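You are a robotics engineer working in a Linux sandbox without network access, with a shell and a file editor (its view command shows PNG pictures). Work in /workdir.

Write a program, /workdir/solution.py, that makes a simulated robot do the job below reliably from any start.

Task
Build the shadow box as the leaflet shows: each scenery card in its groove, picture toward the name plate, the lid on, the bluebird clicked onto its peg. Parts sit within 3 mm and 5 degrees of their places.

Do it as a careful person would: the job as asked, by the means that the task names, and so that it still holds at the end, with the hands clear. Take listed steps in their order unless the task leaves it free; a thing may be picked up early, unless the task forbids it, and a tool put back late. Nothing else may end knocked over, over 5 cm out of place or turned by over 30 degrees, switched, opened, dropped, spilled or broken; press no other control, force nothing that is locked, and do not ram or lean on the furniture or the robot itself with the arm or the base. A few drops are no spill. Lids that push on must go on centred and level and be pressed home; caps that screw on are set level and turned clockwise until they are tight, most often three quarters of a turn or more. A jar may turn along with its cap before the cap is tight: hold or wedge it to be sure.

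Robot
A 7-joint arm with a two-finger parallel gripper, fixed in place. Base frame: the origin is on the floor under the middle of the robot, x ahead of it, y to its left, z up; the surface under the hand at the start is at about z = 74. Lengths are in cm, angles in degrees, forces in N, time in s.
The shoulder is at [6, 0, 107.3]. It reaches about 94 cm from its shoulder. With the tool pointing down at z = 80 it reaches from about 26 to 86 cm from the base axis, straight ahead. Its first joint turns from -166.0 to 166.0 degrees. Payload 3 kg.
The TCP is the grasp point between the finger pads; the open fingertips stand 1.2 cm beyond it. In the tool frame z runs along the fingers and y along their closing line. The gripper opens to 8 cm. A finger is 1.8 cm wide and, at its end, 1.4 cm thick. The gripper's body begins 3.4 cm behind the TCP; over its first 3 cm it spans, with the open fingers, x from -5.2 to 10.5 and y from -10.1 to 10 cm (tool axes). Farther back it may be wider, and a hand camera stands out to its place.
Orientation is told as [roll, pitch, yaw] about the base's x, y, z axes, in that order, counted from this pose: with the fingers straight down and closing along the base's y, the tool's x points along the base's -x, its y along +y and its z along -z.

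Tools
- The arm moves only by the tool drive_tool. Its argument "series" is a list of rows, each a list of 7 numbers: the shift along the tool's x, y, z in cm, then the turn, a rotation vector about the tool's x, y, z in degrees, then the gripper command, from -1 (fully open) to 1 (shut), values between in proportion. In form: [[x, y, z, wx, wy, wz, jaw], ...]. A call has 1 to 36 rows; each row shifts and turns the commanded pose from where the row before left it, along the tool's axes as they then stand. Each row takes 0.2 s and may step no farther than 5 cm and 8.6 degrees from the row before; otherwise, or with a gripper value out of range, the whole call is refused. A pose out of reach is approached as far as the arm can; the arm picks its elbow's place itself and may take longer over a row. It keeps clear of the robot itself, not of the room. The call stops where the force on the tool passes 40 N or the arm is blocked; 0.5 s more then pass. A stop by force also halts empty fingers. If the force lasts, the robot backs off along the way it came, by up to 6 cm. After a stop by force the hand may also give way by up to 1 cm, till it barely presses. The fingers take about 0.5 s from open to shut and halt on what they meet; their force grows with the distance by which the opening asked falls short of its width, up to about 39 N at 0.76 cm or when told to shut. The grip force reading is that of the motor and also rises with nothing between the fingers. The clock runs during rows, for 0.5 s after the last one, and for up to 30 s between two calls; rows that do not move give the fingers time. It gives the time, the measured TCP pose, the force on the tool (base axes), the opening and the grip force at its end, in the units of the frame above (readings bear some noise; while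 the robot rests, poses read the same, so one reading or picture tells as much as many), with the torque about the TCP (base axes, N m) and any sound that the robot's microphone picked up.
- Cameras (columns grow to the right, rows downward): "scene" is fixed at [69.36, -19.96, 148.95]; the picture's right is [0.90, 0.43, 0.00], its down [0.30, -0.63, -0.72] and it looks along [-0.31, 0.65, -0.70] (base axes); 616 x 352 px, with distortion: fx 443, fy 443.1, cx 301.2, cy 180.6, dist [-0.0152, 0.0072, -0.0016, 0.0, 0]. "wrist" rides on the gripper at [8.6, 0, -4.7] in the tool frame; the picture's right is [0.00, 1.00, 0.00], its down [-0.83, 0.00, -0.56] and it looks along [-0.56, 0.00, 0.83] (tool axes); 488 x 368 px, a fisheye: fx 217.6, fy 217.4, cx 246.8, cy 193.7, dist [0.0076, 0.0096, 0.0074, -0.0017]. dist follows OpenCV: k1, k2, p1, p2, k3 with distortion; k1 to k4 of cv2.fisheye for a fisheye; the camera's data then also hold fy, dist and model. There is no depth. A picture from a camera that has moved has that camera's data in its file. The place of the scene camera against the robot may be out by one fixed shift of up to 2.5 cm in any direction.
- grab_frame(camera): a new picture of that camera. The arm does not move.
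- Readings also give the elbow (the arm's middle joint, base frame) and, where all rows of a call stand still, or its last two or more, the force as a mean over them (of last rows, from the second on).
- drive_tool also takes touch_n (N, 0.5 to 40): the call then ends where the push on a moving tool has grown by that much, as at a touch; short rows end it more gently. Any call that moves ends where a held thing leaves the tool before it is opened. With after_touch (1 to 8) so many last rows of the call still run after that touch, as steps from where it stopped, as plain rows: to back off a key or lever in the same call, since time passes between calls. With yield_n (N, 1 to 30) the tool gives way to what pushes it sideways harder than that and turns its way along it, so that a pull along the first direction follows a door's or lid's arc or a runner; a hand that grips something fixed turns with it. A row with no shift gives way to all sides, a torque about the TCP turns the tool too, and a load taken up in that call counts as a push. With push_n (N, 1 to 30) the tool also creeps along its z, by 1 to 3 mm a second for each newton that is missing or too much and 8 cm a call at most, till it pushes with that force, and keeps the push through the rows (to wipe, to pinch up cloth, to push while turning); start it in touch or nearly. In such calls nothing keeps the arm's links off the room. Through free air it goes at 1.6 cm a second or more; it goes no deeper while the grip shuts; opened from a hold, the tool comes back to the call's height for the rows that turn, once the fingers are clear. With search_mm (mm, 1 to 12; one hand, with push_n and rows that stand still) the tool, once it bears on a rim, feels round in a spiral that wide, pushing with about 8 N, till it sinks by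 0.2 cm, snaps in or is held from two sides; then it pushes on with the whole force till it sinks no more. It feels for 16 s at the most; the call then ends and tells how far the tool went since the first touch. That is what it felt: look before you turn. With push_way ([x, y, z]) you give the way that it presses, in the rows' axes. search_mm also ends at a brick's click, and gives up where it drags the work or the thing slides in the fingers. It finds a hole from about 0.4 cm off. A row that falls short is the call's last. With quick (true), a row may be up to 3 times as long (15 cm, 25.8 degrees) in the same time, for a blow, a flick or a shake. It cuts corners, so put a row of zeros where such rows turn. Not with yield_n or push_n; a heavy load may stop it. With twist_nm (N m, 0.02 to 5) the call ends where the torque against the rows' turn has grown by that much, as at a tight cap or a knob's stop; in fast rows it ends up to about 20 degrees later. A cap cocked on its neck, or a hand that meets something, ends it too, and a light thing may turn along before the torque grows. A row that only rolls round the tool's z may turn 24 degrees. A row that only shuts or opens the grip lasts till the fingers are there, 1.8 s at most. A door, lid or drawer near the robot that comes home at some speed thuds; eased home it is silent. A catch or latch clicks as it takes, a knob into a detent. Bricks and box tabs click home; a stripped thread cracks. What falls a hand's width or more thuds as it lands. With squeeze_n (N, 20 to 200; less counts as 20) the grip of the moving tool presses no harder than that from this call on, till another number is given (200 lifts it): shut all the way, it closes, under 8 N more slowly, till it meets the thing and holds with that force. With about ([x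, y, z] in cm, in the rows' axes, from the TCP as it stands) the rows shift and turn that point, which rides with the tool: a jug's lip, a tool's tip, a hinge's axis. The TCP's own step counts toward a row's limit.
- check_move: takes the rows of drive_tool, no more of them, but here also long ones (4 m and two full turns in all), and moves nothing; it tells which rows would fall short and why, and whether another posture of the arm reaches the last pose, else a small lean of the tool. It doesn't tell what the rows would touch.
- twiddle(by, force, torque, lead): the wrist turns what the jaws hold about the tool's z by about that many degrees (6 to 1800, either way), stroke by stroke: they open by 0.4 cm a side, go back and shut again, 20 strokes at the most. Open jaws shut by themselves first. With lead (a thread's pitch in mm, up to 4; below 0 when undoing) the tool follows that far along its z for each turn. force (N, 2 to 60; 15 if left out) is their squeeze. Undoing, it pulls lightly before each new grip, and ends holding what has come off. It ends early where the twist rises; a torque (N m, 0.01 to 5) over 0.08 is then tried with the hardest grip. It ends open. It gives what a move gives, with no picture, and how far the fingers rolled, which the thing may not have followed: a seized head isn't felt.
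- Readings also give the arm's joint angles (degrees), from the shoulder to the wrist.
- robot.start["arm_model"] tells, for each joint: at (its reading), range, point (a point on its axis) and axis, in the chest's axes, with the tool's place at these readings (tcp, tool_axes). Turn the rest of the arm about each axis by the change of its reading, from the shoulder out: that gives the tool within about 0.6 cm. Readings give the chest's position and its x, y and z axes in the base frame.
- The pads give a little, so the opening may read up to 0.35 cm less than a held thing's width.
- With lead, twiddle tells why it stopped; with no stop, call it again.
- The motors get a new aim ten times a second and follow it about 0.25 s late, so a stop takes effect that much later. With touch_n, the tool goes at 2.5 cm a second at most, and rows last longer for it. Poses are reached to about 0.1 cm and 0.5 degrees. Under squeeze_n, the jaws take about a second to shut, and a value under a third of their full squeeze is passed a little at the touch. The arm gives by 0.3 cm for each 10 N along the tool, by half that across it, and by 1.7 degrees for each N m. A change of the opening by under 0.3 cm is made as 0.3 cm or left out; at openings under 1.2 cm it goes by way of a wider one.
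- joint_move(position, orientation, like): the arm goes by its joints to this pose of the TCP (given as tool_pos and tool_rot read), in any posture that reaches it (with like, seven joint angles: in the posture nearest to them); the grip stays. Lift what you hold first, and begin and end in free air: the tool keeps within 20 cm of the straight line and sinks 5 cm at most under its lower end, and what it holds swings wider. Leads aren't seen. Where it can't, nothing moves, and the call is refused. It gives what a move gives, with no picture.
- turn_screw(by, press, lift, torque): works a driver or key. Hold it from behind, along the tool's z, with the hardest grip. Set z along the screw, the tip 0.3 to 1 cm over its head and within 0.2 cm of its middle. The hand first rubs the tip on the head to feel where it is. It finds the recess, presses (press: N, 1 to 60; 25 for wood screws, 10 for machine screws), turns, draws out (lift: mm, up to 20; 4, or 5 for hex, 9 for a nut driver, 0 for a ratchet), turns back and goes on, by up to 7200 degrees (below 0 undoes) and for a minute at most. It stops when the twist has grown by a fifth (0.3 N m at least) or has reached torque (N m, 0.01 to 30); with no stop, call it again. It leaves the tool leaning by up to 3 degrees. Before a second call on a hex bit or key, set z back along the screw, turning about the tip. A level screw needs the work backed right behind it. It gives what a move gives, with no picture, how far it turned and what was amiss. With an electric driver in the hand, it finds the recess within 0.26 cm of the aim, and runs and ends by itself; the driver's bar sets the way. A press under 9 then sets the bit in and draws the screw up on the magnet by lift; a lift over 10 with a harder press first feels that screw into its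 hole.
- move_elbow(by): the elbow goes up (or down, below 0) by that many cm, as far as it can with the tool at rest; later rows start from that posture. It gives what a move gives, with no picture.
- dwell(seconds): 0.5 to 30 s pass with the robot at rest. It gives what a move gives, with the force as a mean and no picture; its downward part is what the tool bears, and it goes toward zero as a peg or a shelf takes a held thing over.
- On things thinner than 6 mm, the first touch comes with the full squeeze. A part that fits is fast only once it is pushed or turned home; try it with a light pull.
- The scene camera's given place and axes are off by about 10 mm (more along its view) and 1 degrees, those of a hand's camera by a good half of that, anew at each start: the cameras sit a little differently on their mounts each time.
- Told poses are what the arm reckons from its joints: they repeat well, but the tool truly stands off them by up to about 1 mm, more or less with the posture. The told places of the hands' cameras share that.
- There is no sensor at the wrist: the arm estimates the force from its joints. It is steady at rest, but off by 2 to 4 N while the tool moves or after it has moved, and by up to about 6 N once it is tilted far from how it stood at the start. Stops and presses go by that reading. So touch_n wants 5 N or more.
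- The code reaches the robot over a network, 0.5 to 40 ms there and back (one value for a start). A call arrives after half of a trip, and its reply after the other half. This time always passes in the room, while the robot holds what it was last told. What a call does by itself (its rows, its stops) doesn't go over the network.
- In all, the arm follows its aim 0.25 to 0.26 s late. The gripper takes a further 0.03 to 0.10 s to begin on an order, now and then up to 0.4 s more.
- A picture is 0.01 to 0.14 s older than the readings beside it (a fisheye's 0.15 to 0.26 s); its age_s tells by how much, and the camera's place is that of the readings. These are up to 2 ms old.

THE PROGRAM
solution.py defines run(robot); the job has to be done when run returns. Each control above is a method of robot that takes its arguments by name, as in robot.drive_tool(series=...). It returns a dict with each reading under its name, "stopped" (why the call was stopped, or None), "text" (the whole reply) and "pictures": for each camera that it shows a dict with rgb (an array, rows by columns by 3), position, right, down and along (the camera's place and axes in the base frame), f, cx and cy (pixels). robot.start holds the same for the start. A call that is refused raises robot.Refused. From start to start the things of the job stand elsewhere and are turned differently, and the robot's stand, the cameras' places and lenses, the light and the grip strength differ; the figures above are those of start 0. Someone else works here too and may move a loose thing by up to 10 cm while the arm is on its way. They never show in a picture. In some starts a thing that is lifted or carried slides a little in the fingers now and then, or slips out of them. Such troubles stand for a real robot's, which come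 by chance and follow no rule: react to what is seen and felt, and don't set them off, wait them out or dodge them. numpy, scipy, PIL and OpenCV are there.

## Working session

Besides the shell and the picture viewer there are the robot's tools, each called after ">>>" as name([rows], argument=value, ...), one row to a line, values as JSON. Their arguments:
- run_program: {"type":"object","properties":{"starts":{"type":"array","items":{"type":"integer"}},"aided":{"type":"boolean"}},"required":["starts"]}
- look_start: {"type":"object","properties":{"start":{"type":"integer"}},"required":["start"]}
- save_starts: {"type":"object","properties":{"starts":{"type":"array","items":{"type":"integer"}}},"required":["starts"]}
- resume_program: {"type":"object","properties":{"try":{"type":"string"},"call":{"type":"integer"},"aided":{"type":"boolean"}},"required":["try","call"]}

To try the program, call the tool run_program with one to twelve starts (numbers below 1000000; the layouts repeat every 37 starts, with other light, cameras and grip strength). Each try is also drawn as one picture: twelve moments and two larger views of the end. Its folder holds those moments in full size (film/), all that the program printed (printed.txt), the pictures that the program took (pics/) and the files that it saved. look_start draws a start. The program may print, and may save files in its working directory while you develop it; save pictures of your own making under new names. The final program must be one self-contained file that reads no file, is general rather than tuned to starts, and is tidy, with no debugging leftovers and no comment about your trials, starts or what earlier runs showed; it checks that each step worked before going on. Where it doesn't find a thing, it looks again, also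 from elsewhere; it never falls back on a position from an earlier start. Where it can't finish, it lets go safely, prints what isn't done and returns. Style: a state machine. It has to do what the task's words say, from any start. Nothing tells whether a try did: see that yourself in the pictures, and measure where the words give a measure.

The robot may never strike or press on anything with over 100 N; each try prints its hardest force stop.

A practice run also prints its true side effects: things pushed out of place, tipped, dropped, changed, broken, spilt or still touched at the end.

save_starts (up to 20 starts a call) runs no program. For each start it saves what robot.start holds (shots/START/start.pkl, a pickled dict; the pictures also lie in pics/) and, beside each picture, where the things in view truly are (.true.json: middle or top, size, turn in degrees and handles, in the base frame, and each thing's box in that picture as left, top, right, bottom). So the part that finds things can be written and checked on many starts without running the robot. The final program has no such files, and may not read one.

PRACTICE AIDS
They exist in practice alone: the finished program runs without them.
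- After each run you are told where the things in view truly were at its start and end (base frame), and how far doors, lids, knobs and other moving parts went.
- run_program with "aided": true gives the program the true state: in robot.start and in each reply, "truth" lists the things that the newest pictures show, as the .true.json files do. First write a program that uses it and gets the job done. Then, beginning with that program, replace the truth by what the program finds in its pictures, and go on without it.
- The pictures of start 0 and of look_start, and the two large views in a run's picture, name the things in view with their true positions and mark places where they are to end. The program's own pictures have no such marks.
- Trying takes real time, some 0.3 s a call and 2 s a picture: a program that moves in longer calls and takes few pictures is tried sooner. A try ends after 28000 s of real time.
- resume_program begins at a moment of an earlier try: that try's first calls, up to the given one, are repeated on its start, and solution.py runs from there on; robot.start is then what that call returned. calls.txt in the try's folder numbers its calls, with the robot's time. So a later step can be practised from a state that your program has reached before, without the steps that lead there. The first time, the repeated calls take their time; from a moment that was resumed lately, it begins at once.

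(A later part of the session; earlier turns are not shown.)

```bash
cd /workdir; wc -l src/*; cat work/build.sh
```

```text
   89 src/10_geom.py
   98 src/20_view.py
  129 src/30_shape.py
  184 src/40_kit.py
  270 src/50_match.py
  168 src/60_arm.py
  349 src/70_bench.py
  145 src/75_grips.py
  630 src/80_job.py
 2062 total
#!/bin/bash
# build.sh [final]  -> /workdir/solution.py
cd /workdir
if [ "$1" = final ]; then cat src/*.py > solution.py; else cat src/*.py work/dev_tail.py $1 > solution.py; fi
python3 -c "import ast;ast.parse(open('/workdir/solution.py').read())" && wc -l solution.py
```

```bash
cd /workdir; cat src/10_geom.py src/20_view.py src/30_shape.py src/40_kit.py
```

```text
from collections import Counter, namedtuple
from functools import lru_cache
from itertools import islice, product

import cv2
import numpy as np
from scipy.optimize import least_squares, linear_sum_assignment
from scipy.spatial.transform import Rotation

# ---------------------------------------------------------------- geometry (cm, degrees)

UP = np.array([0.0, 0.0, 1.0])
DOWN = np.diag([-1.0, 1.0, -1.0])  # the tool's axes at roll = pitch = yaw = 0


def rotation(vector):
    return Rotation.from_rotvec(np.asarray(vector, float), degrees=True).as_matrix()


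def rotation_vector(matrix):
    return Rotation.from_matrix(matrix).as_rotvec(degrees=True)


def pose(place=(0, 0, 0), axes=np.eye(3)):
    out = np.eye(4)
    out[:3, :3], out[:3, 3] = axes, place
    return out


def shift(x=0.0, y=0.0, z=0.0):
    return pose((x, y, z))


def turn(x=0.0, y=0.0, z=0.0):
    return pose(axes=rotation((x, y, z)))


def flat(x, y, z, yaw):
    return shift(x, y, z) @ turn(z=yaw)


def nudge(six):
    return pose(six[:3], rotation(six[3:]))


def inverse(T):
    return pose(-T[:3, :3].T @ T[:3, 3], T[:3, :3].T)


def apply(T, points):
    return np.asarray(points, float) @ T[:3, :3].T + T[:3, 3]


def difference(A, B):
    """Pose B seen from pose A, as a shift and a rotation vector."""
    D = inverse(A) @ B
    return np.r_[D[:3, 3], rotation_vector(D[:3, :3])]


def yaw_of(T):
    return np.degrees(np.arctan2(T[1, 0], T[0, 0]))


def lean_of(T):
    return np.degrees(np.arccos(np.clip(T[2, 2], -1, 1)))


def upright(T):
    return flat(*T[:3, 3], yaw_of(T))


def wrap(angle):
    return (angle + 180) % 360 - 180


def norm(v):
    return float(np.linalg.norm(v))


def unit(v):
    return np.asarray(v) / norm(v)


def grid(xs, ys, zs):
    return np.stack(np.meshgrid(xs, ys, zs), -1).reshape(-1, 3)


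FLIP = pose(axes=DOWN)


# ---------------------------------------------------------------- cameras


class View:
    """One picture, with its lens and the told pose of its camera."""

    def __init__(self, picture, gains=1.0):
        axes = np.array([picture["right"], picture["down"], picture["along"]], float).T
        self.told = pose(picture["position"], Rotation.from_matrix(axes).as_matrix())
        self.focal = np.array([picture["f"], picture.get("fy", picture["f"])], float)
        self.centre = np.array([picture["cx"], picture["cy"]], float)
        self.dist = np.array(picture.get("dist", np.zeros(5)), float)
        self.fisheye = picture.get("model") == "fisheye"
        self.rgb = np.asarray(picture["rgb"])[:, :, :3].astype(np.float32) * np.float32(gains)
        self.mount = np.eye(4)  # the true camera as seen from the told one
        self.screens = []  # (solids, pose) of what rides with the camera and hides things

    @property
    def camera(self):
        return self.told @ self.mount

    def lens(self, local):
        """Pixels of points given in the camera's axes."""
        x, y, z = local[..., 0], local[..., 1], local[..., 2]
        k = self.dist
        if self.fisheye:
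            r = np.maximum(np.hypot(x, y), 1e-9)
            t = np.minimum(np.arctan2(r, z), 1.5)
            s = t * t
            scale = t * (1 + s * (k[0] + s * (k[1] + s * (k[2] + s * k[3])))) / r
            a, b = x * scale, y * scale
        else:
            z = np.maximum(z, 1e-3)
            x, y = np.clip(x / z, -3, 3), np.clip(y / z, -3, 3)
            s = x * x + y * y
            scale = 1 + s * (k[0] + s * (k[1] + s * k[4]))
            a = x * scale + 2 * k[2] * x * y + k[3] * (s + 2 * x * x)
            b = y * scale + k[2] * (s + 2 * y * y) + 2 * k[3] * x * y
        return np.stack([a, b], -1) * self.focal + self.centre

    @property
    def eye(self):
        return self.camera[:3, 3]

    def pixels(self, points):
        return self.lens(apply(inverse(self.camera), points))

    def rays(self, pixels):
        """Unit directions, in the base frame, of the rays through these pixels."""
        pixels = np.asarray(pixels, float)
        aim = (pixels - self.centre) / self.focal
        guess = aim.copy()
        for _ in range(8):
            if self.fisheye:
                t = np.maximum(np.linalg.norm(guess, axis=-1, keepdims=True), 1e-9)
                local = np.concatenate([guess / t * np.sin(t), np.cos(t)], -1)
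            else:
                local = np.concatenate([guess, np.ones_like(guess[..., :1])], -1)
            guess = guess + aim - (self.lens(local) - self.centre) / self.focal
        local /= np.linalg.norm(local, axis=-1, keepdims=True)
        return local @ self.camera[:3, :3].T

    def on_level(self, pixels, z):
        rays, eye = self.rays(pixels), self.eye
        return eye + rays * ((z - eye[2]) / np.minimum(rays[..., 2], -1e-3))[..., None]

    def shows(self, points, screens=()):
        """Which of the points lie in the picture with nothing known in front of them."""
        local = apply(inverse(self.camera), points.reshape(-1, 3))
        u, v = self.lens(local).T
        rows, columns = self.rgb.shape[:2]
        ok = (u > 3) & (u < columns - 4) & (v > 3) & (v < rows - 4)
        ok &= local[:, 2] > 0.47 * np.linalg.norm(local, axis=1)
        for solids, place in [*self.screens, *screens]:
            back = inverse(place)
            ok[ok] = ~hidden(solids, apply(back, self.eye), apply(back, points.reshape(-1, 3)[ok]))
        return ok.reshape(points.shape[:-1])

    def sample(self, pixels, image=None):
        image = self.rgb if image is None else image
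        spots = np.asarray(pixels, np.float32).reshape(-1, 2)
        count = len(spots)
        spots = np.pad(spots, ((0, 512 - count % 512), (0, 0))).reshape(-1, 512, 2)
        values = cv2.remap(image, spots, None, cv2.INTER_LINEAR, borderMode=cv2.BORDER_REPLICATE)
        return values.reshape(-1, *image.shape[2:])[:count].reshape(*np.shape(pixels)[:-1], *image.shape[2:])



def tint(rgb):
    """Colour as two log ratios and a lightly weighted brightness, so that shade counts little."""
    r, g, b = np.moveaxis(np.log(np.asarray(rgb, np.float32) + 12), -1, 0)
    return np.stack([r - g, b - g, 0.1 * (r + g + b)], -1)


def unlikeness(rgb, colour):
    return np.linalg.norm(tint(rgb) - tint(colour), axis=-1)


# ---------------------------------------------------------------- shapes


class Solid:
    """A convex prism: a polygon drawn out along one axis."""

    def __init__(self, polygon, axis, low, high, colour=(0, 0, 0)):
        polygon = np.asarray(polygon, float)
        n = len(polygon)
        self.colour = colour
        self.corners = np.vstack([np.insert(polygon, axis, level, axis=1) for level in (low, high)])
        step = np.roll(polygon, -1, 0) - polygon
        outward = np.c_[step[:, 1], -step[:, 0]] / np.linalg.norm(step, axis=1)[:, None]
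        outward *= np.sign(np.sum(outward * (polygon - polygon.mean(0)), 1))[:, None]
        self.normals = np.vstack([np.insert(outward, axis, 0, axis=1), -np.eye(3)[axis], np.eye(3)[axis]])
        self.offsets = np.r_[np.sum(outward * polygon, 1), -low, high]
        i, j = np.arange(n), (np.arange(n) + 1) % n
        self.edges = np.r_[np.c_[i, j], np.c_[i + n, j + n], np.c_[j, j + n]]
        self.faces = np.r_[np.c_[i, 0 * i + n], np.c_[i, 0 * i + n + 1], np.c_[i, j]]
        self.colours = np.tile(np.array(colour, float), (n + 2, 1))

    def coat(self, direction, colour):
        """Gives the face that looks in this direction a colour of its own."""
        self.colours[self.normals @ direction > 0.99] = colour
        return self

    def span(self, eye, offsets):
        """Where the lines eye + t * offsets enter and leave the solid, and the face of entry."""
        slope = self.normals @ offsets.T
        slope[np.abs(slope) < 1e-9] = 1e-9
        t = (self.offsets - self.normals @ eye)[:, None] / slope
        entries = np.where(slope < 0, t, -np.inf)
        return entries.max(0), np.where(slope > 0, t, np.inf).min(0), entries.argmax(0)


def box(x, y, z, colour=(0, 0, 0)):
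    x, y, z = sorted(x), sorted(y), sorted(z)
    return Solid([(x[0], y[0]), (x[1], y[0]), (x[1], y[1]), (x[0], y[1])], 2, z[0], z[1], colour)


def cylinder(radius, low, high, colour, sides):
    angles = np.linspace(0, 2 * np.pi, sides, endpoint=False)
    return Solid(radius * np.c_[np.cos(angles), np.sin(angles)], 2, low, high, colour)


def corners_of(solids):
    return np.vstack([solid.corners for solid in solids])


def inside(solids, points):
    return np.any([np.max(points @ solid.normals.T - solid.offsets, 1) < 0 for solid in solids], axis=0)


def hidden(solids, eye, points, slack=0.03):
    """Which of the points lie behind or in one of the solids, seen from the eye."""
    offsets = points - eye
    length = np.linalg.norm(offsets, axis=-1)
    out = np.zeros(length.shape, bool)
    for solid in solids:
        enter, leave, _ = solid.span(eye, offsets)
        out |= (np.minimum(leave, 1) - np.maximum(enter, 0)) * length > slack
    return out


def gap(first, first_place, second, second_place):
    """How far apart two sets of solids are at the least, up to 10 cm (below zero where they overlap)."""
    least, between = 10.0, inverse(second_place) @ first_place
    for a in first:
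        corners, normals = apply(between, a.corners), a.normals @ between[:3, :3].T
        for b in second:
            if np.max((corners @ b.normals.T).min(0) - b.offsets) < least:
                axes = np.vstack([normals, -b.normals, np.cross(normals[:, None], b.normals).reshape(-1, 3)])
                lengths = np.linalg.norm(axes, axis=1)
                axes = (axes[lengths > 0.01] / lengths[lengths > 0.01, None]).T
                least = min(least, np.max((b.corners @ axes).min(0) - (corners @ axes).max(0)))
    return least


def paint(solids, eye, rays, up):
    """The colour that each ray should meet (NaN where it misses), lit from above."""
    depth, colours = np.full(len(rays), np.inf), np.full((len(rays), 3), np.nan)
    for solid in solids:
        enter, leave, face = solid.span(eye, rays)
        hit = (enter > 0) & (enter < leave) & (enter < depth - 1e-6)
        lit = solid.colours * (0.65 + 0.35 * (solid.normals @ up))[:, None]
        depth[hit], colours[hit] = enter[hit], lit[face[hit]]
    return colours


class Shape:
    """A thing made of solids, with spots along its edges to be matched in pictures."""

    def __init__(self, solids, spacing, keep=None):
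        self.solids = solids
        self.cover = []  # solids that ride with the thing and only hide parts of it
        starts = np.vstack([s.corners[s.edges[:, 0]] for s in solids])
        steps = np.vstack([s.corners[s.edges[:, 1]] for s in solids]) - starts
        sides = np.vstack([s.normals[s.faces] for s in solids])
        lengths = np.linalg.norm(steps, axis=1)
        counts = np.maximum(1, np.round(lengths / spacing)).astype(int)
        edge = np.repeat(np.arange(len(starts)), counts)
        along = np.concatenate([(np.arange(n) + 0.5) / n for n in counts])
        self.spots = starts[edge] + steps[edge] * along[:, None]
        self.tangents = (steps / lengths[:, None])[edge]
        self.sides = sides[edge]
        self.sharp = np.sum(self.sides[:, 0] * self.sides[:, 1], 1) < 0.85
        self.usable = np.ones(len(edge), bool) if keep is None else keep(self.spots)
        owner = np.repeat(np.arange(len(solids)), [len(s.edges) for s in solids])[edge]
        self.usable &= ~self.seams(owner)

    def seams(self, owner):
        """Spots where two solids of one colour join flush, so that no edge shows."""
        out = np.zeros(len(owner), bool)
        colours = np.array([str(s.colour) for s in self.solids])[owner]
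        for index, solid in enumerate(self.solids):
            level = self.spots @ solid.normals.T - solid.offsets
            flush = (np.abs(level) < 1e-3) & (np.max(self.sides @ solid.normals.T, 1) > 0.999)
            beyond = self.spots + 0.02 * self.sides.sum(1)
            near = (level.max(1) < 1e-3) & (np.sum(beyond @ solid.normals.T - solid.offsets > 0, 1) <= 1)
            out |= near & flush.any(1) & (owner != index) & (colours == str(solid.colour))
        return out

    def visible(self, eye):
        """Indices of the spots that show as edges from the eye (in the shape's axes)."""
        facing = np.einsum("nij,nj->ni", self.sides, eye - self.spots) > 0
        index = np.flatnonzero(self.usable & facing.any(1) & (self.sharp | ~facing.all(1)))
        return index[~hidden(self.solids + self.cover, eye, self.spots[index])]


# ---------------------------------------------------------------- the kit and the hand

# The leaflet's order, from the back groove to the one at the name plate.
CARDS = ("blue", "purple", "teal", "green", "brown", "yellow", "red")
CARD_COLOURS = {
    "blue": (70, 125, 175), "purple": (105, 60, 145), "teal": (20, 110, 110), "green": (70, 130, 35),
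    "brown": (110, 60, 35), "yellow": (200, 165, 35), "red": (160, 35, 35),
}
CARD_BACK, CARD_BACK_LIT = (150, 138, 122), (195, 190, 178)
MAT, TABLE, WOOD, WALNUT = (100, 112, 120), (220, 192, 135), (195, 160, 105), (115, 78, 58)
CREAM, BRASS, SHADOW = (205, 200, 180), (205, 185, 100), (48, 38, 24)
BIRD_BLUE, BIRD_WING, BIRD_BREAST = (70, 120, 185), (50, 78, 145), (215, 115, 50)

BOARD_LENGTH, BOARD_WIDTH, BOARD_THICKNESS = 84.0, 31.0, 0.9
BOARD_THIRDS = [(x, 0, 0) for x in (-26, 0, 26)]
TABLE_LEVEL = 74.0
STANDS = [(-34.5, y) for y in (10.5, 3.5, -3.5)] + [(-18.5, y) for y in (10.5, 3.5, -3.5, -10.5)]
CARD_WIDTH, CARD_HEIGHT, CARD_THICKNESS = 13.0, 10.0, 0.2
CARD_STILE, CARD_RAIL = 1.0, 1.3  # the widths of a card's borders: beside its window, and over and under it
CARD_MIDDLE = np.array([0, 0, CARD_HEIGHT / 2])
FRAME_HEIGHT, FRAME_FLOOR = 11.7, 1.55
GROOVES = 2.4 * (3 - np.arange(7))
LID_SKIRT, LID_TOP, LID_BLOCK, LID_PEG = 0.8, 1.2, 3.4, 4.4
LID_SEAT = FRAME_HEIGHT - LID_SKIRT
BIRD_HEIGHT, BIRD_THICKNESS, BIRD_TIPS = 3.65, 1.4, 3.0


def board_solids():
    """Origin in the middle of the top; the card stands are at the -x end."""
    x, y = BOARD_LENGTH / 2, BOARD_WIDTH / 2
    solids = [box((-x, x), (-y, y), (-BOARD_THICKNESS, 0), MAT)]
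    for x, y in STANDS:
        solids += [box((x - 4.55, x + 4.55), (y + s * 0.15, y + s * 1.22), (0, 1.6), WOOD) for s in (-1, 1)]
    return solids


@lru_cache(maxsize=None)
def card_solid(colour, y=0.0, z=0.0):
    """Origin in the middle of the lower edge; the picture faces -y."""
    x, half = CARD_WIDTH / 2, CARD_THICKNESS / 2
    return box((-x, x), (y - half, y + half), (z, z + CARD_HEIGHT), CARD_COLOURS[colour]).coat((0, 1, 0), CARD_BACK)


# What stands in each card's window, roughly, as convex outlines in x and z.
SCENERY = {
    "blue": [[(-5.5, 1.3), (-5.5, 8.7), (5.5, 8.7), (5.5, 1.3)]],
    "purple": [[(-5.5, 1.3), (-5.5, 5.6), (-3.6, 6.5), (-0.8, 4.6), (-0.8, 1.3)],
               [(-0.8, 1.3), (-0.8, 4.6), (2.2, 5.8), (5.5, 4.6), (5.5, 1.3)]],
    "teal": [[(-5.5, 1.3), (-5.5, 3.2), (5.5, 3.2), (5.5, 1.3)], [(-5.1, 3.2), (-4.3, 6.0), (-3.5, 3.2)],
             [(1.8, 3.2), (2.6, 6.4), (3.3, 3.2)], [(3.3, 3.2), (4.5, 7.9), (5.5, 3.2)]],
    "green": [[(-5.5, 1.3), (-5.5, 3.1), (-2.0, 2.8), (1.0, 1.9), (1.0, 1.3)], [(1.0, 1.3), (1.0, 1.9), (5.5, 2.5), (5.5, 1.3)]],
    "brown": [[(-5.5, 4.8), (-5.5, 6.2), (-3.5, 7.3), (-0.8, 7.4), (0.5, 6.2), (0.3, 4.6)]],
    "yellow": [[(-4.4, 1.3), (-4.4, 3.8), (-3.0, 3.8), (-3.0, 1.3)], [(1.9, 1.3), (1.9, 3.6), (4.8, 4.4), (4.8, 1.3)]],
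    "red": [[(-5.5, 8.1), (-5.5, 8.7), (5.5, 8.7), (5.5, 8.1)],
            [(-5.5, 6.8), (-5.5, 8.1), (-4.0, 8.1)], [(5.5, 6.8), (5.5, 8.1), (4.0, 8.1)]],
}


def pierced_card(colour):
    """The card as its four borders and its scenery."""
    half, x = CARD_THICKNESS / 2, CARD_WIDTH / 2
    spans = [((-x, x), (0, CARD_RAIL)), ((-x, x), (CARD_HEIGHT - CARD_RAIL, CARD_HEIGHT))]
    spans += [((s * (x - CARD_STILE), s * x), (CARD_RAIL, CARD_HEIGHT - CARD_RAIL)) for s in (-1, 1)]
    solids = [box(across, (-half, half), up, CARD_COLOURS[colour]) for across, up in spans]
    solids += [Solid(outline, 1, -half, half, CARD_COLOURS[colour]) for outline in SCENERY[colour]]
    return [solid.coat((0, 1, 0), CARD_BACK_LIT) for solid in solids]


def on_card_border(spots):
    return (np.abs(spots[:, 0]) > CARD_WIDTH / 2 - CARD_STILE - 0.01) | (np.abs(spots[:, 2] - 5) > 5 - CARD_RAIL - 0.01)


def frame_solids():
    """Origin in the middle of the foot; the name plate is at -y."""
    top, floor, end = FRAME_HEIGHT, FRAME_FLOOR, 8.6
    solids = [
        box((-6.65, 6.65), (-end, end), (0, floor), (150, 145, 130)),
        box((-6.0, 6.0), (-10.4, -end), (0, 1.2), WALNUT),
        box((-3.8, 3.8), (-10.15, -8.9), (0.1, 1.22), BRASS),
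    ]

    def flank(groove, side):
        return [(groove + side * 0.44, top), (groove + side * 0.15, top - 0.44), (groove + side * 0.15, floor)]

    fronts = [flank(g, 1) for g in GROOVES] + [[(-end, top), (-end, floor)]]
    backs = [[(end, top), (end, floor)]] + [flank(g, -1) for g in GROOVES]
    for s in (-1, 1):
        solids.append(box((s * 6.65, s * 7.6), (-end, end), (0, top), CREAM).coat((-s, 0, 0), SHADOW))
        for front, back in zip(fronts, backs):
            rib = Solid(front + back[::-1], 0, *sorted((s * 5.96, s * 6.65)), WOOD)
            rib.colours[(np.abs(rib.normals[:, 1]) > 0.99) & (rib.offsets < end - 0.1)] = SHADOW
            solids.append(rib)
    return solids


def lid_solids():
    """Origin in the middle of the skirt's lower rim; the middle bar runs along y."""
    z = (LID_SKIRT, LID_TOP)
    solids = [
        box((-0.9, 0.9), (-7.82, 7.82), z, WALNUT),
        box((-1.1, 1.1), (-2.4, 2.4), (LID_TOP, LID_BLOCK), WOOD),
        cylinder(0.27, LID_BLOCK, LID_PEG - 0.05, WOOD, 12),
    ]
    for s in (-1, 1):
        solids += [
            box((s * 6.22, s * 8.2), (-9.2, 9.2), z, WALNUT),
            box((-6.22, 6.22), (s * 7.82, s * 9.2), z, WALNUT),
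            box((s * 7.8, s * 8.2), (-9.2, 9.2), (0, LID_SKIRT), WALNUT),
            box((-7.8, 7.8), (s * 8.8, s * 9.2), (0, LID_SKIRT), WALNUT),
        ]
    return solids


BIRD_OUTLINE = [
    [(-2.48, 2.93), (-2.42, 3.22), (-2.25, 3.33), (-2.02, 3.25), (-1.15, 2.74), (-1.45, 2.33), (-2.3, 2.73)],
    [(-1.45, 2.33), (-1.15, 2.74), (0.2, 2.76), (1.7, 2.58), (1.58, 2.24), (1.4, 1.83), (1.15, 1.48),
     (0.8, 1.22), (-0.4, 1.2), (-0.8, 1.4), (-1.1, 1.68)],
    [(0.2, 2.76), (0.65, 3.43), (0.95, 3.65), (1.3, 3.69), (1.55, 3.58), (1.85, 3.25), (1.85, 2.8), (1.7, 2.58)],
    [(1.85, 3.25), (2.4, 3.0), (1.85, 2.8)],
]
BIRD_PATCHES = [
    (BIRD_WING, [(-1.38, 2.38), (-1.08, 2.7), (0.2, 2.74), (0.55, 2.55), (-0.55, 2.04), (-1.05, 2.08)]),
    (BIRD_BREAST, [(0.2, 1.85), (0.38, 2.3), (0.75, 2.55), (1.2, 2.57), (1.58, 2.32), (1.39, 1.84),
                   (1.14, 1.49), (0.79, 1.23), (0.45, 1.22), (0.26, 1.5)]),
]


def bird_solids():
    """Origin at the mouth of the socket; the beak points along x."""
    half = BIRD_THICKNESS / 2
    solids = [cylinder(1.1, 0, 1.2, WOOD, 24)]
    solids += [Solid(outline, 1, -half, half, BIRD_BLUE) for outline in BIRD_OUTLINE]
    for colour, outline in BIRD_PATCHES:
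        solids += [Solid(outline, 1, *sorted((s * (half - 0.002), s * (half + 0.002))), colour) for s in (-1, 1)]
    return solids


@lru_cache(maxsize=64)
def finger_solids(width, margin=0.0):
    """The fingers at this opening, in the tool's axes."""
    m, half = margin, width / 2
    return [solid for s in (-1, 1) for solid in (
        box((-0.9 - m, 0.9 + m), (s * (half - m / 2), s * (half + 1.4 + m)), (-1.1 - m, 1.2 + m)),
        box((-1.1 - m, 1.1 + m), (s * (half + 0.6), s * (half + 2.7 + m)), (-3.4, -0.9 + m)))]


def palm_solids(m=0.0):
    return [box((-2.4 - m, 2.4 + m), (-10.2 - m, 10.2 + m), (-12, -3.4 + m)),
            box((-5.2 - m, -2.4), (-2.6 - m, 2.6 + m), (-12, -4.45 + m))]


def whole_hand(width):
    return finger_solids(width) + PALM + WRIST


PALM = palm_solids()
WRIST = [box((2.4, 10.5), (-2.8, 2.8), (-12, -5.8)), box((2.4, 12.2), (-2.8, 2.8), (-12, -7.5)),
         box((-5.5, 5.5), (-5.5, 5.5), (-28, -10.5))]
CAMERA_PLACE = np.array([8.56, 0.0, -4.77])
MOUNT_LEEWAY = (0.7,) * 6  # how far the camera may sit off its told place, in cm and degrees
SIGHT_LINE = rotation((0, -20, 0))[:, 2]  # a direction well inside the wrist picture

# Coarse stand-ins, for keeping clear of things.
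FRAME_BULK = [box((-7.6, 7.6), (-8.6, 8.6), (0, FRAME_HEIGHT)), box((-6, 6), (-10.4, -8.6), (0, 1.3))]
FRAME_SHELL = [box((s * 5.96, s * 7.6), (-8.6, 8.6), (0, FRAME_HEIGHT)) for s in (-1, 1)]
FRAME_SHELL.append(box((-6, 6), (-10.4, 8.6), (0, FRAME_FLOOR)))
LID_BULK = [box((-8.2, 8.2), (-9.2, 9.2), (0, LID_TOP)), box((-1.1, 1.1), (-2.4, 2.4), (0, LID_PEG))]
BIRD_BULK = [box((-2.5, 2.4), (-1.1, 1.1), (0, BIRD_HEIGHT))]
STAND_BULK = [box((x - 4.55, x + 4.55), (y - 1.22, y + 1.22), (0, 1.6)) for x, y in STANDS]
GROUND = [board_solids()[0], box((-80, 80), (-50, 50), (-5, -BOARD_THICKNESS))]
# Round the board: where the leaflet leans back behind it, and whatever may be beyond its ends.
KEEP_OUT = [Solid([(19, -1), (38, 26), (50, 26), (50, -1)], 0, -36, 36),
            box((54, 80), (-20, 50), (-1, 7)), box((-120, -51), (-90, 50), (-1, 60))]

BOARD = Shape(board_solids(), 0.8, lambda p: (np.abs(p[:, 2]) < 0.01) | (p[:, 2] > 1.5))
FRAME = Shape(frame_solids(), 0.35, lambda p: p[:, 2] > 0.05)
ROUGH_FRAME = Shape(FRAME.solids, 1.0, lambda p: p[:, 2] > 0.05)
LID = Shape(lid_solids(), 0.3, lambda p: p[:, 2] > LID_TOP - 0.2)
BIRD = Shape(bird_solids(), 0.15)
ROUGH_BIRD = Shape(BIRD.solids, 0.4)
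CARD_SHAPES = {c: Shape([card_solid(c)], 0.2, lambda p: p[:, 2] > 2.0) for c in CARDS}
WHOLE_CARD_SHAPES = {c: Shape(pierced_card(c), 0.3, on_card_border) for c in CARDS}
HELD_CARD_SHAPES = {c: Shape([card_solid(c)], 0.2, lambda p: np.abs(p[:, 0]) > 2) for c in CARDS}
```

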